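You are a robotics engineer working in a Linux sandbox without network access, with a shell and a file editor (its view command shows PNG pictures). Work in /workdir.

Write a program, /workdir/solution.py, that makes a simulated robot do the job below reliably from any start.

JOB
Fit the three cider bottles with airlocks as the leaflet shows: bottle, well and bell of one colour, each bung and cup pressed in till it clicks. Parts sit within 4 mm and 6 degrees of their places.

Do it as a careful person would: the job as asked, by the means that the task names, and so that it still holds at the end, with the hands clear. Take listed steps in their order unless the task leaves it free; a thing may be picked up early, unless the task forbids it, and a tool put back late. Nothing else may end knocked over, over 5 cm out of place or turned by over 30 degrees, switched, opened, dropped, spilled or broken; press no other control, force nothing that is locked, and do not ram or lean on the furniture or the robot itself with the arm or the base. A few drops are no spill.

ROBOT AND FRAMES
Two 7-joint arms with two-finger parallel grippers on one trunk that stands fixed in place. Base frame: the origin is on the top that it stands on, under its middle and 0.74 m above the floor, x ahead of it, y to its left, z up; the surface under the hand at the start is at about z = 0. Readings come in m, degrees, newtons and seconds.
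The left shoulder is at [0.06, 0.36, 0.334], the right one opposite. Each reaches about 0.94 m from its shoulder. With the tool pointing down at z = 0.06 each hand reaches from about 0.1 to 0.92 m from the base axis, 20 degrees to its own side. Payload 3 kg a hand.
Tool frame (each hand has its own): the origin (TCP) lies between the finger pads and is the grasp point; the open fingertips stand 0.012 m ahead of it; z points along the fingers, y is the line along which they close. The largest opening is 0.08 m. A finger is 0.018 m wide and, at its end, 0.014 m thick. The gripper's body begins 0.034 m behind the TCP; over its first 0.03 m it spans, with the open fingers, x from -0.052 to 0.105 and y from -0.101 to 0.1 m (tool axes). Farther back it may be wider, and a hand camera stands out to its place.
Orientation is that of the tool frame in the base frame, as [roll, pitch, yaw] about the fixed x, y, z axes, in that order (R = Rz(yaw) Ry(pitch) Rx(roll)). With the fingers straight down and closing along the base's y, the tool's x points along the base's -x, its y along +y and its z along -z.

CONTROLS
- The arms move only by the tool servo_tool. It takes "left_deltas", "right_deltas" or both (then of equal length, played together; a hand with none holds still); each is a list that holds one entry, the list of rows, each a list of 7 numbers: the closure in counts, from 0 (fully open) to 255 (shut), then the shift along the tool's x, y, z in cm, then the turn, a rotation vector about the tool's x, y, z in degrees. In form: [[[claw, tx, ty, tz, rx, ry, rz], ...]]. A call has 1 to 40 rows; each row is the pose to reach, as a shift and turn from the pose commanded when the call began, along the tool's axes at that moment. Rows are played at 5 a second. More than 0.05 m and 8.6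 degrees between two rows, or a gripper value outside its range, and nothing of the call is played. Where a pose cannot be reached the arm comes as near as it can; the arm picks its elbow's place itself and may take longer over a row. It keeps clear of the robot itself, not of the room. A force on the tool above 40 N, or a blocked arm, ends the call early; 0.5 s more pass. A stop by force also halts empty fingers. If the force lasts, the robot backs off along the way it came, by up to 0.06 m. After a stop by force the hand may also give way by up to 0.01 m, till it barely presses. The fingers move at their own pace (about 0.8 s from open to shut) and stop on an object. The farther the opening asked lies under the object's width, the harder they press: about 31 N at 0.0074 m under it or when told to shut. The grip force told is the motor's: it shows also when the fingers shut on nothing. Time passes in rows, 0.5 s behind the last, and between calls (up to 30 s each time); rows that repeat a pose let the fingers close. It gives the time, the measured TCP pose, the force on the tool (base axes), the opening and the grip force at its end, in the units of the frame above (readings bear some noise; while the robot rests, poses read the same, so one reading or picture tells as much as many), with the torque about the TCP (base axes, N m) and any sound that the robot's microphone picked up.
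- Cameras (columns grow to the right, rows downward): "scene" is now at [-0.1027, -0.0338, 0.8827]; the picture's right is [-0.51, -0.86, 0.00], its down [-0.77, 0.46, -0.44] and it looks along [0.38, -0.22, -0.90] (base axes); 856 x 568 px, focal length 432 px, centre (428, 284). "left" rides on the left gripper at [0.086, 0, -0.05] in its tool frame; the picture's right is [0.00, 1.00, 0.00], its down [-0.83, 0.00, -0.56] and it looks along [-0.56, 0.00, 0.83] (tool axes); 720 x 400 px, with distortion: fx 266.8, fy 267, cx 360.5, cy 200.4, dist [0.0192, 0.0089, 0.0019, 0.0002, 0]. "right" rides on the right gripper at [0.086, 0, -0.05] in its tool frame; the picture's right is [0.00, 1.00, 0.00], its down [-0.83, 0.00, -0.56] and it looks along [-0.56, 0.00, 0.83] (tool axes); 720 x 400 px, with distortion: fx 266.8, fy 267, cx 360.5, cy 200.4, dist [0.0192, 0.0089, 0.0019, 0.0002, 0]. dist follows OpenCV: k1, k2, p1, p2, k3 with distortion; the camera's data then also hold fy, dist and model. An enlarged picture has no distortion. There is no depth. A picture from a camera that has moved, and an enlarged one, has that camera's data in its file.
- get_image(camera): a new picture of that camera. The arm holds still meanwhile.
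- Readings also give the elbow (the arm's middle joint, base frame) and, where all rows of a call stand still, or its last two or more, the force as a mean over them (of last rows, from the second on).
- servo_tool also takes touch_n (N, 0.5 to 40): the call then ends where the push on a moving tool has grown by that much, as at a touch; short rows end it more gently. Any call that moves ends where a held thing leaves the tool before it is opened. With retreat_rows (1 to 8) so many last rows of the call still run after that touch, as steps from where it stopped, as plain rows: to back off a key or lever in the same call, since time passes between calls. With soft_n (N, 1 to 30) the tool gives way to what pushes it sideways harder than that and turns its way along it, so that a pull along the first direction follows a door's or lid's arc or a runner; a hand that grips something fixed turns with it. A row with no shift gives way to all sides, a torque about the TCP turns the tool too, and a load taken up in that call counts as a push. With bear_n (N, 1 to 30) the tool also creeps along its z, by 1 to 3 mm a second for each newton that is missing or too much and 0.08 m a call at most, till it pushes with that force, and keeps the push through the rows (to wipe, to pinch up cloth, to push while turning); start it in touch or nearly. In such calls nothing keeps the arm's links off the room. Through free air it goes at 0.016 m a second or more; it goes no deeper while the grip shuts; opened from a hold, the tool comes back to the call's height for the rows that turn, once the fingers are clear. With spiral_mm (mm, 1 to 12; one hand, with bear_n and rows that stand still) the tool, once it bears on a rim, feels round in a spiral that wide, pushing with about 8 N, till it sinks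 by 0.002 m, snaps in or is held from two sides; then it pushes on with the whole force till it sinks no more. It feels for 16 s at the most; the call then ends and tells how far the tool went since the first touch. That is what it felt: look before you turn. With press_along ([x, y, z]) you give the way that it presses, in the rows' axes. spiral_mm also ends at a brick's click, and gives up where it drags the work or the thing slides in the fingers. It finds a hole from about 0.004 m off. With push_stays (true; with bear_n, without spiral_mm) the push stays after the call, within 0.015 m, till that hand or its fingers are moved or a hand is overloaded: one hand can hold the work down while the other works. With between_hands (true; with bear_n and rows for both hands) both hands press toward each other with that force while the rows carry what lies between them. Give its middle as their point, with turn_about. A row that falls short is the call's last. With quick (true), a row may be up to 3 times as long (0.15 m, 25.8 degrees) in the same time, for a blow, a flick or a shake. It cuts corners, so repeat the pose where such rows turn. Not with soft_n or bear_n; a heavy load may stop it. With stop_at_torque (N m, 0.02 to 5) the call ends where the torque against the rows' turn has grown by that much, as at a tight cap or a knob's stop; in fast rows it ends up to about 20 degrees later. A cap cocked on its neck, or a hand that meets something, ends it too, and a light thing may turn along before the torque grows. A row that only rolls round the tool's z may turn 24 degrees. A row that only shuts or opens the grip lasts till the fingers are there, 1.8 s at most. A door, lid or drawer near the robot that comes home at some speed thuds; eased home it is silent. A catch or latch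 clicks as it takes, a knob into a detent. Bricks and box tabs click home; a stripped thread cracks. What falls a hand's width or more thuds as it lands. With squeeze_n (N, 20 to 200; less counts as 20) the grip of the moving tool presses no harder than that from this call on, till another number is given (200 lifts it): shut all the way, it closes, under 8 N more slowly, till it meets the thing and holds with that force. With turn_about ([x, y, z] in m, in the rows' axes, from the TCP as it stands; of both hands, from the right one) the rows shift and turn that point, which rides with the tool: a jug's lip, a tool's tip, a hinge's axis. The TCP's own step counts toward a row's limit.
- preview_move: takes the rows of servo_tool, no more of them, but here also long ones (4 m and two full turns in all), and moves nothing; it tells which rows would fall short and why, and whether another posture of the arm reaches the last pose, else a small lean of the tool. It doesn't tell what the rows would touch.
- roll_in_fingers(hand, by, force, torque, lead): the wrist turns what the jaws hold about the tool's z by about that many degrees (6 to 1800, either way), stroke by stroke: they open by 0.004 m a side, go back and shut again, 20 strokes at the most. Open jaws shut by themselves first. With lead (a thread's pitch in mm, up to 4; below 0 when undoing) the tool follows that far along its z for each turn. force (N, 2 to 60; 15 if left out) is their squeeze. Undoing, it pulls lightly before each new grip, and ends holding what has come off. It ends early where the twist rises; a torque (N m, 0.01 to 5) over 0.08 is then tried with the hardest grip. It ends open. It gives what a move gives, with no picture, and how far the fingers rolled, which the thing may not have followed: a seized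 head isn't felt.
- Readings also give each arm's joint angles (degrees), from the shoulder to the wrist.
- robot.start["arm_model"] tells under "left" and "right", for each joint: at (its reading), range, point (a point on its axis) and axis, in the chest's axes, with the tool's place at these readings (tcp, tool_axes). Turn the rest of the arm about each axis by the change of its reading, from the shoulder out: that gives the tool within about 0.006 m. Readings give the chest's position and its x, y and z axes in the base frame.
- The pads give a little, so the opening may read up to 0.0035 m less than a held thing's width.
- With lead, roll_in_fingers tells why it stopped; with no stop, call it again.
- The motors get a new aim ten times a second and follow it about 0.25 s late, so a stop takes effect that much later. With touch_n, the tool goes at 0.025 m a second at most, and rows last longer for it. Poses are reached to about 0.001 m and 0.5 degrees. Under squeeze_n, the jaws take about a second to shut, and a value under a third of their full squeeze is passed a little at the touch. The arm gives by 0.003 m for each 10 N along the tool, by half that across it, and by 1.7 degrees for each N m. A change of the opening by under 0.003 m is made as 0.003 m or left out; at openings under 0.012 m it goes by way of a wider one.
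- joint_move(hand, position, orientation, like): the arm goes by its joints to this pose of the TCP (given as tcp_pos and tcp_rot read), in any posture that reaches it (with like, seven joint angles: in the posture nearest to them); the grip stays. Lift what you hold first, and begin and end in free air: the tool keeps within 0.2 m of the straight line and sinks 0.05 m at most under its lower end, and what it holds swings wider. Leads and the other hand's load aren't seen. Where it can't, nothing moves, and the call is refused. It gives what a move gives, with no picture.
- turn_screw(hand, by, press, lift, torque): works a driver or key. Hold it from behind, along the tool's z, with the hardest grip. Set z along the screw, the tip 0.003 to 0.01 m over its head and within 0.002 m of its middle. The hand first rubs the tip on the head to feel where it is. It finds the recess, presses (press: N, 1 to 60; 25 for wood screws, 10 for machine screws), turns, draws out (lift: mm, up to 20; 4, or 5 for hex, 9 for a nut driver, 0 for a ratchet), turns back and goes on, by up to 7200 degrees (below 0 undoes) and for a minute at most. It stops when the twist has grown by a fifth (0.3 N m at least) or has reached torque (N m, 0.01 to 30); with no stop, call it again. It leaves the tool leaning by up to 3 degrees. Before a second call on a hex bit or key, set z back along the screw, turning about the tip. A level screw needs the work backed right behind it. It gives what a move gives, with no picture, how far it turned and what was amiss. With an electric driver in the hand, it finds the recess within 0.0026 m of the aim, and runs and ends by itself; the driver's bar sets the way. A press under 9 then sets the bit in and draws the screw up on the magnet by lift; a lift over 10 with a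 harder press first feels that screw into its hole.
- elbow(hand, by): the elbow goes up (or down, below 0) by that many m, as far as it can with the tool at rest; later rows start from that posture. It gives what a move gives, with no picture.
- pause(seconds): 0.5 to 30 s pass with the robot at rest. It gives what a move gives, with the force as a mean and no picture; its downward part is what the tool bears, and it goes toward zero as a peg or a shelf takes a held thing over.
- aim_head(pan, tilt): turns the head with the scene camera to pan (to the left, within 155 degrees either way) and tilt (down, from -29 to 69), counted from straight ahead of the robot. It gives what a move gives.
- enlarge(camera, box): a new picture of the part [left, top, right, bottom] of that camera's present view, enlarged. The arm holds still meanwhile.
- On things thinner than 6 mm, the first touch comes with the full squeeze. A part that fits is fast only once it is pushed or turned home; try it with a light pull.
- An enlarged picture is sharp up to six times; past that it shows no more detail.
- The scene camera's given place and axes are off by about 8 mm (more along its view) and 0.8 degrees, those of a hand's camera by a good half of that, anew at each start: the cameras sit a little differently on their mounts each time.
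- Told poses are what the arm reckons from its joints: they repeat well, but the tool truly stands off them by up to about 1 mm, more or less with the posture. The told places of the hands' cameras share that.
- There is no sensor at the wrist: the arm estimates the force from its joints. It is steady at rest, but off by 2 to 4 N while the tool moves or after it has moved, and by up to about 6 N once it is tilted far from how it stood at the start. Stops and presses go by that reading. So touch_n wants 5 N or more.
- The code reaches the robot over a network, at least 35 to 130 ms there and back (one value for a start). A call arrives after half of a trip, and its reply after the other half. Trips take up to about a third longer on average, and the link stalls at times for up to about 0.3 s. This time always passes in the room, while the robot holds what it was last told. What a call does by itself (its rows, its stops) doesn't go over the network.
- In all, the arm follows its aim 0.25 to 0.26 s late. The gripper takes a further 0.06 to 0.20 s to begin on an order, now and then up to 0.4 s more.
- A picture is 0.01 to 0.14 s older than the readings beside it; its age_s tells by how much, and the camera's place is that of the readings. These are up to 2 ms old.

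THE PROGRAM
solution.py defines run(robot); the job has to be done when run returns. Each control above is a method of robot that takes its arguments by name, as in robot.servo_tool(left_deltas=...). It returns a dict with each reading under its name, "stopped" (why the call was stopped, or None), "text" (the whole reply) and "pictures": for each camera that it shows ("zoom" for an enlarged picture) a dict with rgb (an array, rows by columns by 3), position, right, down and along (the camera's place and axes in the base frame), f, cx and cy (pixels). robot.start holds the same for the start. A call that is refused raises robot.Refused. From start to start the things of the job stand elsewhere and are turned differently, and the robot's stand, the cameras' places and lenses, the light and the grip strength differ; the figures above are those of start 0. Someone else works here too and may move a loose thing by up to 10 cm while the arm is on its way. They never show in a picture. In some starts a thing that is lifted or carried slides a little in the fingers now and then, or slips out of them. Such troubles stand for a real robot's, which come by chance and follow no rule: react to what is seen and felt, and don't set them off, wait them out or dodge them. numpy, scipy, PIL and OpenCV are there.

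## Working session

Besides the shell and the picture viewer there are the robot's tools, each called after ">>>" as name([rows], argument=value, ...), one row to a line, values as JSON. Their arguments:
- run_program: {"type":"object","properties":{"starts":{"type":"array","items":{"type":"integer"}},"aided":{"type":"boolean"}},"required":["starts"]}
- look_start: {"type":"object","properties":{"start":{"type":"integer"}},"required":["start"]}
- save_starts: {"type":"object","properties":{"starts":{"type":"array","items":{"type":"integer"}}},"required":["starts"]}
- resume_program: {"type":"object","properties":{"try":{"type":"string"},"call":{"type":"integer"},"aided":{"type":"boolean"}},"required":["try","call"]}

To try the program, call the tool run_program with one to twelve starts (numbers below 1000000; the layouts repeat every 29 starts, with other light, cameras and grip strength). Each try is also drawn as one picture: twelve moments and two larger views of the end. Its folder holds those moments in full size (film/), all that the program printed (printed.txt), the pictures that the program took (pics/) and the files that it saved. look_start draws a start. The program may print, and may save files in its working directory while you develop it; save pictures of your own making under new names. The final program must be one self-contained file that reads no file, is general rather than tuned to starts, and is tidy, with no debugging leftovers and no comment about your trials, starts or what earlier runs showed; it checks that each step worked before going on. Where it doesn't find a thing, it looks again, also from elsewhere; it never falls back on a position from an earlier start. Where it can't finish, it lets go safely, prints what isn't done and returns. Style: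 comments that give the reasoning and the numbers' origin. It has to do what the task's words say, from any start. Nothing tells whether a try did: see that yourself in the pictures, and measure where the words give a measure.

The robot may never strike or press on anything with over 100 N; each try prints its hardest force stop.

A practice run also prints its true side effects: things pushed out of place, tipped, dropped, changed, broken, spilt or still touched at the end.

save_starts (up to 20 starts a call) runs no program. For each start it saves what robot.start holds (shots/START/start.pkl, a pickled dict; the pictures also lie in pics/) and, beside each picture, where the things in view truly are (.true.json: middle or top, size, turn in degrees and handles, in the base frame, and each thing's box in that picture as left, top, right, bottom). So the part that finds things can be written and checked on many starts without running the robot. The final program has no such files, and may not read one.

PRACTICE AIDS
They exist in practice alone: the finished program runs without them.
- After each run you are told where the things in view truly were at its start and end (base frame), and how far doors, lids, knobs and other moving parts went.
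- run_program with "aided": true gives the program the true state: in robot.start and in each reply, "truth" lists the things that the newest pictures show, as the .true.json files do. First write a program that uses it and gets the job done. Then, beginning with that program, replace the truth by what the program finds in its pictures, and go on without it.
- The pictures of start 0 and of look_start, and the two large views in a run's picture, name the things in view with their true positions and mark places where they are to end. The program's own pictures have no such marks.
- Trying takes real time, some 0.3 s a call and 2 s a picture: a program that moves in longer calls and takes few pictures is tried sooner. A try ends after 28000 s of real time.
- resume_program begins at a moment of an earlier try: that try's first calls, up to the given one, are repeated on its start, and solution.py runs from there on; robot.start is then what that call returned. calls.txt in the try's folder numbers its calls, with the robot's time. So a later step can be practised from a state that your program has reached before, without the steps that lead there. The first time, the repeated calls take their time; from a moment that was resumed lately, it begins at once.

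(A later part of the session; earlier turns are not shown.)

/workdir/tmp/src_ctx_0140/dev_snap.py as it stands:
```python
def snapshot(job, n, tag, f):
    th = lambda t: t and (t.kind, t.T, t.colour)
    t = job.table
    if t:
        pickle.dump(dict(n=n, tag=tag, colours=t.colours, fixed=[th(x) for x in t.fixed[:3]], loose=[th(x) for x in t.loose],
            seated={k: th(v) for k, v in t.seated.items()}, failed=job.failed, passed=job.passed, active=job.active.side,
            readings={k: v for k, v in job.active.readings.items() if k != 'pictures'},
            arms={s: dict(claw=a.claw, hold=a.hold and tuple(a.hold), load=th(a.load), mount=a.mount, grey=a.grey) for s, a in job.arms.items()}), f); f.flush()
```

View /workdir/tmp/m.jpg

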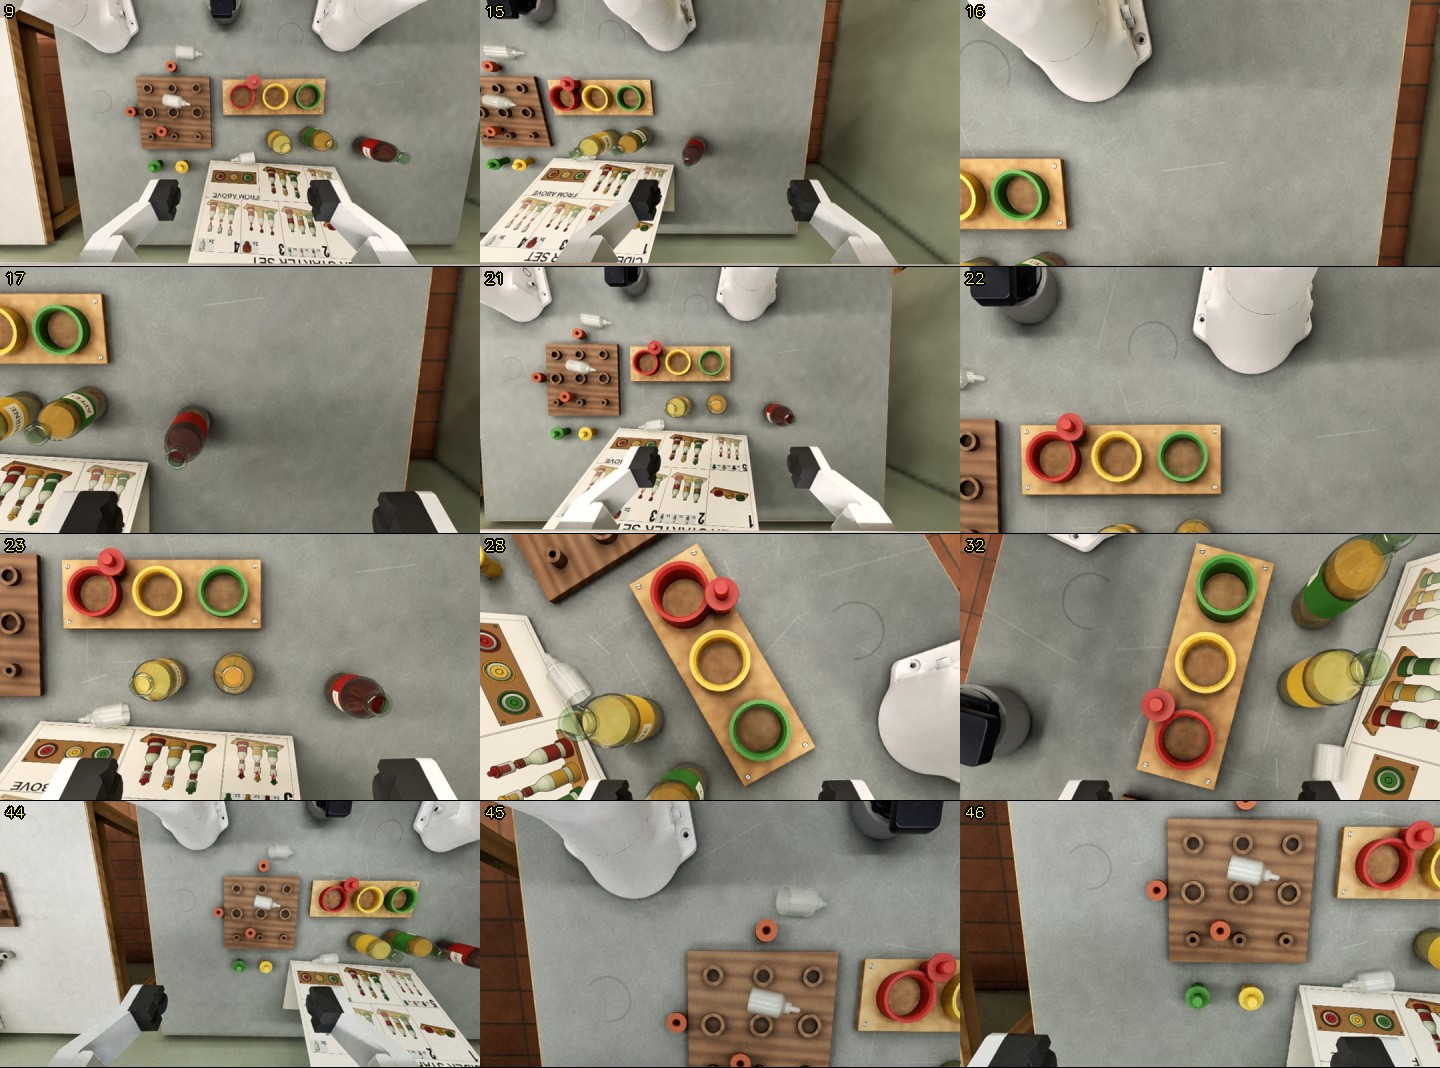

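```bash
cd /workdir && wc -l src/*.py && cat build.sh
```

```text
    58 src/a_head.py
    66 src/b_kin.py
   269 src/c_things.py
   184 src/d_grasp.py
   243 src/d_plan.py
    24 src/dev_drop.py
    61 src/dev_main.py
    29 src/dev_rec.py
     8 src/dev_snap.py
   478 src/e_search.py
   265 src/e_vision.py
   188 src/f_robot.py
   618 src/g_job.py
    16 src/p1.py
    33 src/p10.py
    13 src/p11.py
    40 src/p2.py
    70 src/p3.py
     7 src/p4.py
    20 src/p5.py
    17 src/p6.py
    20 src/p7.py
    22 src/p8.py
    32 src/p9.py
    62 src/probe_util.py
  2843 total
#!/bin/sh
cd /workdir
cat src/a_head.py src/b_kin.py src/c_things.py src/d_plan.py src/d_grasp.py src/e_vision.py src/e_search.py src/f_robot.py src/g_job.py > tmp/kin.py
cat tmp/kin.py src/dev_rec.py src/dev_snap.py > solution.py
for m in "$@"; do cat src/$m.py >> solution.py; done
```

```bash
cd /workdir && cat src/a_head.py src/c_things.py
```

```text
import contextlib
import copy
import functools
import heapq
import itertools
import math
import re
from collections import namedtuple

import cv2
import numpy as np
from scipy.optimize import least_squares
from scipy.sparse.csgraph import dijkstra
from scipy.spatial.distance import cdist
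from scipy.spatial.transform import Rotation

UP = np.array([0.0, 0.0, 1.0])
SIDES = ("left", "right")


def unit(v):
    v = np.asarray(v, float)
    return v / np.maximum(np.linalg.norm(v, axis=-1, keepdims=True), 1e-12)


def turn(axis, degrees):
    return Rotation.from_rotvec(unit(axis) * math.radians(degrees)).as_matrix()


def angle_between(a, b):
    return math.degrees(math.acos(np.clip(unit(a) @ unit(b), -1, 1)))


def pose(R, p):
    T = np.zeros(np.broadcast_shapes(np.shape(R)[:-2], np.shape(p)[:-1]) + (4, 4))
    T[..., :3, :3], T[..., :3, 3], T[..., 3, 3] = R, p, 1
    return T


def shifted(T, d):
    """The pose T moved by d along the base axes."""
    return pose(T[..., :3, :3], T[..., :3, 3] + d)


def apply(T, points):
    return np.asarray(points) @ T[:3, :3].T + T[:3, 3]


def across(axis):
    """Two unit vectors square to the axis and to each other."""
    u = unit(np.cross(axis, UP if abs(axis[2]) < 0.9 else [1.0, 0, 0]))
    return u, np.cross(axis, u)


def pointing(axis):
    """A rotation that takes z to the axis."""
    return np.stack([*across(axis), axis], 1)

# ---------------------------------------------------------------- shapes
class Solid:
    """A solid that is given by a plane outline in mm; distances to the outline are kept in a table."""

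    def __init__(self, outline, cell):
        self.outline, self.cell = np.array(outline, float) / 1000, cell
        self.low, self.high = self.outline.min(0) - 0.03, self.outline.max(0) + 0.03
        axes = [np.arange(a, b + cell, cell) for a, b in zip(self.low, self.high)]
        p = np.stack(np.meshgrid(*axes, indexing="ij"), -1)
        distance, inside = np.full(p.shape[:2], np.inf), np.zeros(p.shape[:2], bool)
        for a, b in zip(self.outline, np.roll(self.outline, -1, 0)):
            if a[1] != b[1]:
                crossing = a[0] + (p[..., 1] - a[1]) * (b[0] - a[0]) / (b[1] - a[1])
                inside ^= ((a[1] > p[..., 1]) != (b[1] > p[..., 1])) & (p[..., 0] < crossing)
            if a[0] or b[0]:
                t = np.clip((p - a) @ (b - a) / ((b - a) @ (b - a)), 0, 1)
                distance = np.minimum(distance, np.linalg.norm(p - a - t[..., None] * (b - a), axis=-1))
        self.table = np.where(inside, -distance, distance)

    def plane_distance(self, u, v):
        p = np.stack([u, v], -1)
        near = np.clip(p, self.low, self.high)
        index = np.rint((near - self.low) / self.cell).astype(int)
        d = self.table[index[..., 0], index[..., 1]]
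        return np.where(d > 0, np.sqrt(d ** 2 + ((p - near) ** 2).sum(-1)), d)


class Lathe(Solid):
    """An outline (radius, height), run anticlockwise and turned about z."""

    def __init__(self, outline, cell=0.0004):
        super().__init__(outline, cell)
        r, (h0, h1) = self.outline[:, 0].max(), (self.outline[:, 1].min(), self.outline[:, 1].max())
        self.box = np.array([[-r, -r, h0], [r, r, h1]])

    def distance(self, p):
        return self.plane_distance(np.hypot(p[..., 0], p[..., 1]), p[..., 2])

    def skin(self, spacing):
        """Points all over its surface."""
        rings = []
        for a, b in zip(self.outline, np.roll(self.outline, -1, 0)):
            for r, h in np.linspace(a, b, 1 + int(np.linalg.norm(b - a) / spacing), endpoint=False):
                angles = np.linspace(0, 2 * np.pi, 1 + int(2 * np.pi * r / spacing), endpoint=False)
                rings.append(np.stack([r * np.cos(angles), r * np.sin(angles), np.full_like(angles, h)], 1))
        return np.concatenate(rings)

    def edges(self, eye, spacing):
        """Points and tangents on the lines that a picture from the eye may show: the rings at the
        outline's corners, and the two limbs of each cone between them."""
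        points, tangents = [], []
        before, after = np.roll(self.outline, 1, 0), np.roll(self.outline, -1, 0)
        for last, (r, h), (r2, h2) in zip(before, self.outline, after):
            if r > 0 and (r2, h2) != (r, h) and angle_between([r, h] - last, [r2 - r, h2 - h]) > 25:
                a = np.linspace(0, 2 * np.pi, max(8, int(2 * np.pi * r / spacing)), endpoint=False)
                points.append(np.stack([r * np.cos(a), r * np.sin(a), np.full_like(a, h)], 1))
                tangents.append(np.stack([-np.sin(a), np.cos(a), 0 * a], 1))
            if h2 > h and r > 0:
                cosine = (r + (eye[2] - h) * (r2 - r) / (h2 - h)) / max(math.hypot(eye[0], eye[1]), 1e-6)
                count = int(round(math.hypot(r2 - r, h2 - h) / spacing))
                for way in (1, -1) if abs(cosine) < 0.97 and count else ():
                    a = math.atan2(eye[1], eye[0]) + way * math.acos(cosine)
                    start = np.array([r * math.cos(a), r * math.sin(a), h])
                    line = np.array([r2 * math.cos(a), r2 * math.sin(a), h2]) - start
                    points.append(start + (np.arange(count)[:, None] + 0.5) / count * line)
                    tangents.append(np.tile(unit(line), (count, 1)))
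        return np.concatenate(points), np.concatenate(tangents)


class Prism(Solid):
    """An outline (x, z), drawn out along y to the given length in mm."""

    def __init__(self, outline, length):
        super().__init__(outline, 0.001)
        self.half = length / 2000
        (x0, z0), (x1, z1) = self.outline.min(0), self.outline.max(0)
        self.box = np.array([[x0, -self.half, z0], [x1, self.half, z1]])

    def distance(self, p):
        a, b = self.plane_distance(p[..., 0], p[..., 2]), np.abs(p[..., 1]) - self.half
        return np.hypot(np.maximum(a, 0), np.maximum(b, 0)) + np.minimum(np.maximum(a, b), 0)

    def edges(self, eye, spacing):
        points, tangents = [], []
        for (x, z), (x2, z2) in zip(self.outline, np.roll(self.outline, -1, 0)):
            for y, end in ((-self.half, (x2, -self.half, z2)), (self.half, (x2, self.half, z2)),
                           (-self.half, (x, self.half, z))):
                line = np.subtract(end, (x, y, z))
                count = int(np.linalg.norm(line) / spacing / 2)
                points.append((x, y, z) + (np.arange(count)[:, None] + 0.5) / max(count, 1) * line)
                tangents.append(np.tile(unit(line), (count, 1)))
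        return np.concatenate(points), np.concatenate(tangents)


def slab(width, length, height):
    return Prism([(-width / 2, 0), (width / 2, 0), (width / 2, height), (-width / 2, height)], length)


def tube(inner, outer, height):
    return Lathe([(inner, 0), (outer, 0), (outer, height), (inner, height)])


def at(solid, x=0.0, y=0.0, z=0.0):
    return solid, np.array([x, y, z])


# Sizes in mm, measured in close-up pictures. A part's z runs from its foot to its top, as it is fitted.
WELL = Lathe([(30.5, 0), (37.5, 0), (37.5, 30), (34, 30), (30.5, 25)])
WELL_PITCH, RACK_TOP, BOARD_TOP = 0.1, 0.016, 0.015
LABEL = 0.0745  # the height of the middle of a bottle's label
SOCKETS = ((-0.076, tube(9.5, 16, 16)), (-0.001, tube(12.5, 19, 16)), (0.074, tube(5, 12, 16)))
SOLIDS = {
    "bottle": [at(Lathe([(0, 0), (26, 0), (28.5, 5), (28.5, 103), (26, 118), (13, 148), (13, 158), (14.3, 160),
                         (14.3, 166), (13, 168), (0, 168)])), at(tube(28, 29, 51), z=LABEL - 0.0255)],
    "bung": [at(Lathe([(4.7, 0), (7.3, 0), (9, 4), (9, 15), (15.5, 15), (15.5, 32), (6.2, 32), (4.7, 29)]))],
    "cup": [at(Lathe([(0, 0), (2.8, 0), (4.3, 3), (4.3, 15), (8.7, 15), (8.7, 23), (18.7, 31), (18.7, 77),
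                      (16.5, 77), (16.5, 33), (0, 33)]))],
    "bell": [at(Lathe([(10, 0), (12, 0), (12, 22), (15.5, 28), (15.5, 36), (20.5, 36), (20.5, 40), (9, 40),
                       (9, 56), (0, 56), (0, 34), (10, 34)]))],
    "rack": [at(slab(110, 320, 16))] + [at(WELL, y=k * WELL_PITCH, z=RACK_TOP) for k in (-1, 0, 1)],
    "board": [at(slab(230, 230, 15))] + [at(s, x, y, BOARD_TOP) for x, s in SOCKETS for y in (-0.075, 0, 0.075)],
    "leaflet": [at(Prism([(-96, 0), (96, 0), (55, 265)], 420))],
    "foot": [at(Prism([(-155, 0), (75, 0), (75, 18), (-155, 18)], 190)),
             at(Prism([(-155, 0), (0, 0), (0, 140), (-60, 140), (-155, 85)], 150)),
             at(Lathe([(0, 0), (80, 0), (58, 140), (58, 270), (0, 270)], 0.002))],
    # The room round an arm's foot that the robot keeps both arms out of, as preview_move tells it.
    "guard": [at(Lathe([(0, 0), (105, 0), (105, 150), (96, 175), (96, 270), (0, 270)], 0.001))],
}
COLOURS = ("green", "yellow", "red")
ORDER = ("bottle", "bung", "cup", "bell")  # the leaflet's steps
PUSH_FITS = ("bung", "cup")  # these click home, and have no colour
DEPTHS = {"bottle": 0.03, "bung": 0.015, "cup": 0.015, "bell": 0.036}  # how deep each sits in what is under it
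BERTHS = {"leaflet": 0.008, "bottle": 0.008}  # extra room kept round what a touch would topple
GUARD = 0.025  # the robot stops this far short of its own links


class Thing:
    """Something on the table: its kind, its colour if that matters, and the pose T of its foot."""

    def __init__(self, kind, T, colour=None):
        self.kind, self.T, self.colour, self.solids = kind, T, colour, SOLIDS[kind]
        corners = np.concatenate([solid.box + offset for solid, offset in self.solids])
        self.middle, self.size = (corners.min(0) + corners.max(0)) / 2, np.ptp(corners, axis=0)
        self.radius = np.linalg.norm(self.size) / 2
        self.berth = BERTHS.get(kind, 0.0) if T[2, 3] < RACK_TOP / 2 else 0.0  # a well keeps a bottle from toppling

    def __str__(self):
        return f"{self.colour} {self.kind}" if self.colour else self.kind

    @property
    def centre(self):
        return apply(self.T, self.middle)

    @property
    def axis(self):
        return unit(self.T[:3, 2])

    @property
    def toppled(self):
        return self.kind == "bottle" and angle_between(self.axis, UP) > 10

    def moved(self, T):
        return Thing(self.kind, T, self.colour)

    def distance(self, points):
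        p = apply(np.linalg.inv(self.T), points)
        return np.min([solid.distance(p - offset) for solid, offset in self.solids], 0)

    def edges(self, eye, spacing):
        """Points and tangents, in the thing's own axes, on its lines as seen from the eye."""
        eye = apply(np.linalg.inv(self.T), eye)
        lines = [(solid.edges(eye - offset, spacing), offset) for solid, offset in self.solids]
        return np.concatenate([p + offset for (p, _), offset in lines]), np.concatenate([t for (_, t), _ in lines])

    def hides(self, points, eye):
        """Which of the points it hides from the eye, found by marching along the lines of sight."""
        hidden, rays = np.zeros(len(points), bool), unit(eye - points)
        nearest = ((self.centre - points) * rays).sum(1)
        aside = np.linalg.norm(points + rays * nearest[:, None] - self.centre, axis=1)
        close = np.flatnonzero((aside < self.radius) & (nearest > -self.radius))
        way = np.maximum(nearest[close] - self.radius, 0.0015)
        stride = 0.001
        while len(close):
            d = self.distance(points[close] + rays[close] * way[:, None])
            hidden[close] = d < -0.0005
            way, stride = way + np.maximum(d, stride), stride + self.radius / 120
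            going = ~hidden[close] & (way < nearest[close] + self.radius)
            close, way = close[going], way[going]
        return hidden


class Balls:
    """An obstacle made of spheres (x, y, z, radius)."""

    def __init__(self, balls, berth=GUARD):
        self.balls, self.berth = np.asarray(balls, float), berth
        self.centre = self.balls[:, :3].mean(0)
        self.radius = (np.linalg.norm(self.balls[:, :3] - self.centre, axis=1) + self.balls[:, 3]).max()

    def distance(self, points):
        return (cdist(points, self.balls[:, :3]) - self.balls[:, 3]).min(1)


def chain(start, end, count):
    return np.linspace(start, end, count).tolist()


# Spheres (x, y, z, radius) that cover the first six links of the right arm, each in its link's frame.
LINK_BALLS = [
    [(0, -0.07, 0, 0.062), (0, -0.04, -0.06, 0.06), (0, 0, -0.13, 0.06)],
    [(0, 0, 0.07, 0.062), (0, -0.06, 0.04, 0.06), (0, -0.12, 0.01, 0.06), (0, -0.18, 0, 0.058)],
    [(0, 0, -0.08, 0.062), (0.04, 0.03, -0.035, 0.062), (0.0825, 0.058, 0, 0.06)],
    [(0, 0, 0.058, 0.06), (-0.04, 0.04, 0.03, 0.062), (-0.0825, 0.09, 0, 0.062)],
    [(0, 0, -0.23, 0.062), (0, 0.04, -0.18, 0.055), (0, 0.07, -0.135, 0.043), (0, 0.085, -0.09, 0.038),
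     (0, 0.088, -0.045, 0.043), (0, 0.082, 0, 0.053)],
    [(0, 0, 0, 0.056), (0.045, 0.01, 0, 0.052), (0.088, 0.036, 0, 0.048), (0.088, -0.015, 0, 0.048)],
]
ARM_BALLS = np.concatenate(LINK_BALLS)
ARM_LINK = np.repeat(np.arange(6), [len(balls) for balls in LINK_BALLS])
# The left arm is its mirror image; the plane of the arm is square to the y and z of the links by turns.
MIRROR = {"left": np.where(ARM_LINK[:, None] % 2, [1, 1, -1], [1, -1, 1]), "right": 1}
# The gripper in tool axes: body, flange, the box opposite the camera, the camera and its stalk.
PALM_BALLS = np.array(
    chain((0, -0.085, -0.053, 0.02), (0, 0.085, -0.053, 0.02), 9)
    + chain((0, -0.075, -0.08, 0.029), (0, 0.075, -0.08, 0.029), 5)
    + [(0, 0, -0.135, 0.048), (0, -0.062, -0.13, 0.03), (0, 0.062, -0.13, 0.03)]
    + [(-0.043, y, z, 0.011) for y in (-0.008, 0.008) for z in (-0.052, -0.08)]
    + [(0.091, 0, -0.066, 0.026), (0.06, 0, -0.085, 0.014), (0.04, 0, -0.098, 0.014)])
WIDEST = [0, 8, 9, 13, 15, 16, 21]  # those that stand out far enough to meet the own arm
# One finger, with y counted from its pad: 18 mm wide, 15 mm thick at the tip, 27 mm at the root.
FINGER_BALLS = np.array(
    [(x, y, z, 0.003) for x in (-0.0058, 0, 0.0058) for y in (0.003, 0.012) for z in (0.0095, 0.001, -0.007)]
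    + [(0, 0.012, -0.017, 0.011), (0, 0.016, -0.028, 0.012)])
PAD, TIP = 0.003, 0.0125  # how far the pads' middle and the fingertips lie ahead of the TCP
FULL_OPEN = 0.08
# The post of the head, with its foot and bracket, and the head.
POST = Balls([(0, 0, 0.03, 0.052), (0.02, 0, 0.09, 0.045), (0.065, 0, 0.105, 0.035), (-0.11, 0, 0.88, 0.1)]
             + chain((-0.03, 0, 0.1, 0.045), (-0.15, 0, 0.83, 0.036), 16), 0.008)
FEET, GUARDS = ([Thing(kind, pose(np.eye(3), BASE[side])) for side in SIDES] for kind in ("foot", "guard"))


def hand_balls(opening, load=None):
    """The hand's spheres in tool axes; load is a Thing whose pose is given in those axes."""
    finger = FINGER_BALLS + [0, opening / 2, 0, 0]
    balls = [PALM_BALLS, finger, finger * [1, -1, 1, 1]]
    if load is not None:
        r, height = load.size[0] / 2, load.size[2]
        heights = np.linspace(r * 0.6, height - r * 0.6, 2 + int(height / r))
        balls.append(np.c_[apply(load.T, np.outer(heights, UP)), np.full(len(heights), r * 1.15)])
    return np.concatenate(balls)


def carried(T, points):
    """Points (n, 3) taken along by each of the poses T (..., 4, 4)."""
    return points @ np.swapaxes(T[..., :3, :3], -1, -2) + T[..., None, :3, 3]


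def arm_centres(side, F):
    """The centres of ARM_BALLS for link frames F."""
    centres = ARM_BALLS[:, :3] * MIRROR[side]
    return np.concatenate([carried(F[..., i, :, :], centres[ARM_LINK == i]) for i in range(6)], -2)


def body_balls(side, q, hand):
    """All spheres of one arm and its hand, in the base frame."""
    F = frames(side, q)
    return np.r_[np.c_[arm_centres(side, F), ARM_BALLS[:, 3]], np.c_[apply(F[6], hand[:, :3]), hand[:, 3]]]
```

```bash
cd /workdir && cat src/e_vision.py
```

```text
# ---------------------------------------------------------------- pictures
# Hue and its tolerance in degrees, once the grey table is made neutral. The woods lie between bung and yellow.
HUES = {"green": (112, 28), "yellow": (49, 9), "red": (358, 10), "bung": (10, 9), "board": (23, 9),
        "yellow label": (44, 10), "vivid": (0, 400)}


def ramp(value, low, high):
    return np.clip((value - low) / (high - low), 0, 1)


def lightness(value):
    """A scale on which a step is about as large in shade as in sun, where the picture nears white."""
    return 0.6 * np.log((value + 0.08) / (1.2 - np.minimum(value, 1.05)))


def sample(image, uv):
    """The image at the places uv (rows, columns, 2); NaN outside it."""
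    uv = np.clip(uv, -1e4, 1e4).astype(np.float32)
    return cv2.remap(image, uv, None, cv2.INTER_LINEAR, borderMode=cv2.BORDER_CONSTANT, borderValue=[np.nan] * 4)


class View:
    """A hand camera's picture, with the robot's own body (spheres) blanked out."""

    def __init__(self, picture, arm, body):
        self.arm, self.tool, self.opening, self.f = arm, arm.T, arm.opening, picture["f"]
        self.wide = self.f < 1.1 * FOCAL
        self.middle = np.array([picture["cx"], picture["cy"]]) - 0.5
        self.told = pose(np.stack([picture[k] for k in ("right", "down", "along")], 1), picture["position"])
        self.rgb = cv2.GaussianBlur(picture["rgb"].astype(np.float32) / 255, (0, 0), 0.7)
        self.blank = np.zeros(self.rgb.shape[:2], np.float32)
        angles = np.linspace(0, 2 * np.pi, 16, endpoint=False)[:, None]
        for *centre, radius in body:
            if apply(np.linalg.inv(self.T), centre)[2] > radius + 0.01:
                u, v = across(unit(centre - self.eye))
                rim = self.project(centre + (radius + 0.0015) * (u * np.cos(angles) + v * np.sin(angles)))
                cv2.fillConvexPoly(self.blank, np.rint(np.clip(rim, -2e4, 2e4)).astype(np.int32), math.nan)
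        # Edges are looked for in lightness and in two opposed colours.
        r, g, b = np.moveaxis(np.log(self.rgb + 0.08), -1, 0)
        self.tones = np.stack([lightness(self.rgb.mean(-1)), r - g, (r + g) / 2 - b], -1) + self.blank[..., None]

    @property
    def T(self):
        return self.told @ self.arm.mount

    @property
    def eye(self):
        return self.T[:3, 3]

    def project(self, points, T=None):
        p = apply(np.linalg.inv(self.T if T is None else T), points)
        return self.middle + self.f * p[..., :2] / np.maximum(p[..., 2:], 1e-4)

    def pixel(self, point):
        """The size of a pixel at that point, in m."""
        return max(apply(np.linalg.inv(self.T), point)[2], 0.01) / self.f

    def shows(self, points):
        return np.isfinite(sample(self.blank, self.project(np.reshape(points, (1, -1, 3)))))[0]

    def likeness(self, name, points, hiders=()):
        """How much the picture has the named colour at the points (rows, columns, 3). It is NaN where they
        are unseen or lie within the outline of one of the hiders."""
        uv, blank = self.project(points), self.blank.copy()
        for thing in hiders:
            corners = apply(thing.T, thing.edges(self.eye, 0.02)[0])
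            corners = self.project(corners[(corners - self.eye) @ self.T[:3, 2] > 0.02])
            if len(corners) > 2:
                hull = cv2.convexHull(np.rint(np.clip(corners, -2e4, 2e4)).astype(np.int32))
                cv2.fillConvexPoly(blank, hull, math.nan)
                cv2.polylines(blank, [hull], True, math.nan, 1 + int(min(0.005 / self.pixel(thing.centre), 20)))
        rgb = sample(self.rgb, uv) / self.arm.grey + sample(blank, uv)[..., None]
        if name == "white":
            return lightness(rgb.min(-1))
        hue, saturation, value = np.moveaxis(cv2.cvtColor(np.nan_to_num(rgb), cv2.COLOR_RGB2HSV), -1, 0)
        off = np.abs((hue - HUES[name][0] + 180) % 360 - 180) / HUES[name][1]
        return ramp(off, 1.5, 0.5) * ramp(saturation * value / (value + 0.03), 0.18, 0.36) + 0 * rgb[..., 0]


def grid(centre, half, cell):
    """A level grid of points (rows along y, columns along x) about the centre."""
    x, y = (np.arange(-round(h / cell), round(h / cell) + 1) * cell for h in np.broadcast_to(half, 2))
    return centre + np.stack([*np.meshgrid(x, y), np.zeros((len(y), len(x)))], -1)


def mean_seen(values):
    """The mean along the first axis of what is not NaN, else 0."""
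    seen = np.isfinite(values)
    return np.where(seen, values, 0).sum(0) / np.maximum(seen.sum(0), 1)


def peaks(score, apart, count, least):
    """Indices of the highest places of a map that lie that many cells apart."""
    score, found = score.copy(), []
    while len(found) < count and score.max() > least:
        row, column = np.unravel_index(score.argmax(), score.shape)
        found.append((row, column))
        cv2.circle(score, (int(column), int(row)), int(apart), -9.0, -1)
    return found


def grey_of(view):
    """The camera's colour cast: the median tint of the picture's dull half, which is mostly the table."""
    rgb = sample(view.rgb + view.blank[..., None], view.project(grid([0.3, view.eye[1], 0], (0.25, 0.4), 0.01)))
    rgb = rgb[np.isfinite(rgb).all(-1)]
    saturation = 1 - rgb.min(1) / (rgb.max(1) + 0.01)
    tint = np.median((rgb / (rgb.mean(1, keepdims=True) + 1e-3))[saturation <= np.median(saturation)], 0)
    return tint.astype(np.float32)


def find_wells(view, centre, half):
    """The rack, from three coloured rings in a row, and the colours of its wells along its y; or None."""
    cell = 0.002
    points = grid([*centre[:2], RACK_TOP + WELL.box[1, 2]], half, cell)
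    radius = np.linalg.norm(grid(np.zeros(3), 0.056, cell), axis=-1)
    ring, outside, inside = abs(radius - 0.035) < 0.004, abs(radius - 0.05) < 0.005, radius < 0.024
    kernel = ring / ring.sum() - 0.5 * outside / outside.sum() - 0.5 * inside / inside.sum()
    rings = []
    for colour in COLOURS:
        score = cv2.filter2D(np.nan_to_num(view.likeness(colour, points)), -1, kernel.astype(np.float32))
        rings.append([(score[at], points[at], colour) for at in peaks(score, 0.03 / cell, 5, 0.15)])
    best = None
    for three in itertools.product(*rings):
        for a, b, c in itertools.permutations(three):
            way = unit(c[1] - a[1])
            middle = (a[1] + b[1] + c[1]) / 3
            error = max(np.linalg.norm(middle + k * WELL_PITCH * way - r[1]) for k, r in zip((-1, 0, 1), (a, b, c)))
            score = a[0] + b[0] + c[0] - error / 0.02
            if error < 0.012 and way[1] >= 0 and (best is None or score > best[0]):
                T = pose(np.stack([np.cross(way, UP), way, UP], 1), middle * [1, 1, 0])
                best = score, Thing("rack", T), (a[2], b[2], c[2])
    return best and best[1:]



# ---------------------------------------------------------------- fitting shapes to pictures
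class Contour:
    """The lines of a thing that one view can show, as points and tangents in the thing's axes."""

    def __init__(self, thing, view, others=()):
        self.view = view
        points, tangents = thing.edges(view.eye, max(4 * view.pixel(thing.centre), thing.radius / 14))
        seen = view.shows(apply(thing.T, points))
        for hider in (thing, *others):
            seen[seen] = ~hider.hides(apply(thing.T, points[seen]), view.eye)
        self.points, self.tangents = points[seen], tangents[seen]

    def match(self, T, sigma):
        """Looks for edges square to each line with the thing at T, within about sigma (m). Returns the points,
        the directions in which moving them closes the gap, the gaps (m) and how sure each is (0 to 1)."""
        view, camera = self.view, self.view.T
        points = apply(T, self.points)
        uv = view.project(points)
        along = unit(view.project(apply(T, self.points + 0.0005 * self.tangents)) - uv)
        normal = along @ [[0, 1], [-1, 0]]
        depth = (points - camera[:3, 3]) @ camera[:3, 2]
        pixel = depth[:, None] / view.f
        step = np.maximum(pixel, sigma / 3)
        places = uv[:, None] + (np.arange(-10, 11) * step / pixel)[..., None] * normal[:, None]
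        a, b, c = (sample(view.tones, places + k * (step / pixel * along)[:, None]) for k in (-1, 0, 1))
        profile = (a + b + c) / 3
        strength = np.linalg.norm(np.nan_to_num(profile[:, 2:] - profile[:, :-2]), axis=-1)
        before, here, after = strength[:, :-2], strength[:, 1:-1], strength[:, 2:]
        peak = (here > before) & (here >= after) & (before > 0) & (after > 0)
        gaps = (np.arange(-8, 9) + 0.5 * (after - before) / np.maximum(2 * here - before - after, 1e-6)) * step
        # An edge that crosses the line, rather than running along it, does not count.
        here = np.maximum(here - np.linalg.norm(np.nan_to_num(a - c)[:, 2:-2], axis=-1), 0)
        # The picture's grain makes steps of about 0.03, the outline of a cup on the table about 0.2.
        belief = peak * here ** 2 / (here ** 2 + 0.12 ** 2) * np.exp(-0.5 * (gaps / np.maximum(sigma, pixel)) ** 2)
        total = belief.sum(1)
        gap = (belief * np.where(peak, gaps, 0)).sum(1) / (total + 1e-9)
        direction = np.c_[normal, -(normal * (uv - view.middle)).sum(1) / view.f] @ camera[:3, :3].T
        return points, direction, gap, total / (total + 0.2)


def nudged(T, change, about):
    """The pose T shifted by change[:3] and turned by the rotation vector change[3:] about a point."""
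    R = Rotation.from_rotvec(change[3:]).as_matrix()
    return pose(R, about + change[:3] - R @ about) @ T


def fit(thing, views, sigmas, leeway, others=(), axes=np.eye(3)):
    """Draws the thing's lines onto the edges in the views, narrowing the search through the sigmas. The
    leeway is how far it may well be off, along and about the axes (m, degrees). The others may hide parts of it.
    Returns the thing and the share of its lines that the pictures bear out."""
    axes = np.kron(np.eye(2), axes)
    stiffness = axes / np.r_[leeway[:3], np.radians(leeway[3:])] ** 2 @ axes.T
    moved, support = np.zeros(6), 0.0
    for sigma in sigmas:
        contours = [Contour(thing, view, others) for view in views]
        contours = [c for c in contours if len(c.points) > 8]
        for _ in range(3 if contours else 0):
            H, pull, sure = stiffness, -stiffness @ moved, []
            for contour in contours:
                points, direction, gap, weight = contour.match(thing.T, sigma)
                J = np.c_[direction, np.cross(points - thing.centre, direction)]
                # Neighbouring points err alike, so a whole contour counts as some twenty readings.
                worth = weight * min(1.0, 20 / len(gap)) / (contour.view.pixel(thing.centre) ** 2 + sigma ** 2 / 4)
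                H, pull = H + J.T * worth @ J, pull + J.T * worth @ gap
                sure.append(weight)
            change = np.linalg.solve(H, pull)
            thing, moved = thing.moved(nudged(thing.T, change, thing.centre)), moved + change
            support = np.concatenate(sure).mean()
    return thing, support


STANDING = (0.02, 0.02, 0.0005, 0.1, 0.1, 10)  # the leeway of a thing that stands flat on the table


# The seam between a black pad and its white finger, in tool axes with y counted from the pad's face.
SEAM = np.array(chain((0.0088, 0.0095, -0.004), (0.0088, 0.0095, 0.009), 10)
                + chain((0.0078, 0.0095, -0.005), (-0.0052, 0.0095, -0.005), 10))


def find_tcp(view):
    """Where the TCP lies in the camera's own axes, going by the seams of both fingers in a wide view."""
    light, offset = lightness(view.rgb.mean(-1)), np.zeros(3)
    for step, count in ((0.001, 10), (0.0002, 6)):
        offsets = offset + step * np.array(list(itertools.product(range(-count, count + 1), repeat=3)))
        contrast = 0
        for finger, way in itertools.product((1, -1), (1, -1)):
            points = (SEAM + [0, view.opening / 2 + way * max(step, 0.0004), 0]) * [1, finger, 1]
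            seen = sample(light, view.project(apply(view.tool, offsets[:, None] + points)))
            contrast = contrast + way * np.nan_to_num(seen).sum(1)
        offset = offsets[contrast.argmax()]
    return apply(np.linalg.inv(view.T) @ view.tool, offset)


def calibrate(rack, views):
    """Sets the mounts of the cameras so that all views agree on one rack and show the fingers where they are.
    Returns that rack."""
    sightings = []
    for view in views:
        found = find_wells(view, rack.centre, (0.09, 0.2))
        if found:
            seen, support = fit(found[0], [view], (0.003, 0.0015, 0.0007), (0.01, 0.01, 0.01, 1, 1, 3))
            contour = Contour(seen, view)
            points, direction, gap, weight = contour.match(seen.T, 0.0007)
            # Each edge found is a plane through the eye, which stays put in the camera's own axes.
            scale = np.sqrt(weight * 40 / len(gap)) / view.pixel(seen.centre)
            if support > 0.35:
                sightings.append((view, contour.points, direction @ view.T[:3, :3], gap, scale))
    marks = [(view, find_tcp(view)) for view in views if view.wide]
    arms = list(dict.fromkeys(view.arm for view in views))
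    # The task's figures: a mount is off by about 5 mm and half a degree, a told pose by up to 1 mm.
    mount_spread, pose_spread = np.repeat([0.003, 0.006], 3), np.repeat([0.0004, 0.001], 3)

    def unpack(x):
        x = x.reshape(-1, 6)
        mounts = {arm: nudged(np.eye(4), row * mount_spread, np.zeros(3)) for arm, row in zip(arms, x[1:])}
        return nudged(rack.T, x[0] * [0.03, 0.03, 0.003, 0.0005, 0.0005, 0.1], rack.centre), mounts, x[1 + len(arms):]

    def errors(x):
        T, mounts, slips = unpack(x)
        out = [x] + [(apply(np.linalg.inv(view.told @ mounts[view.arm]), view.tool[:3, 3]) - tcp) / 0.0003
                     for view, tcp in marks]
        for (view, points, direction, gap, scale), slip in zip(sightings, slips):
            camera = view.told @ mounts[view.arm] @ nudged(np.eye(4), slip * pose_spread, np.zeros(3))
            out.append(((apply(np.linalg.inv(camera) @ T, points) * direction).sum(1) - gap) * scale)
        return np.concatenate(out)

    T, mounts, _ = unpack(least_squares(errors, np.zeros(6 * (1 + len(arms) + len(sightings)))).x)
    for arm, mount in mounts.items():
        arm.mount = mount
    return rack.moved(shifted(T, -T[2, 3] * UP))
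```

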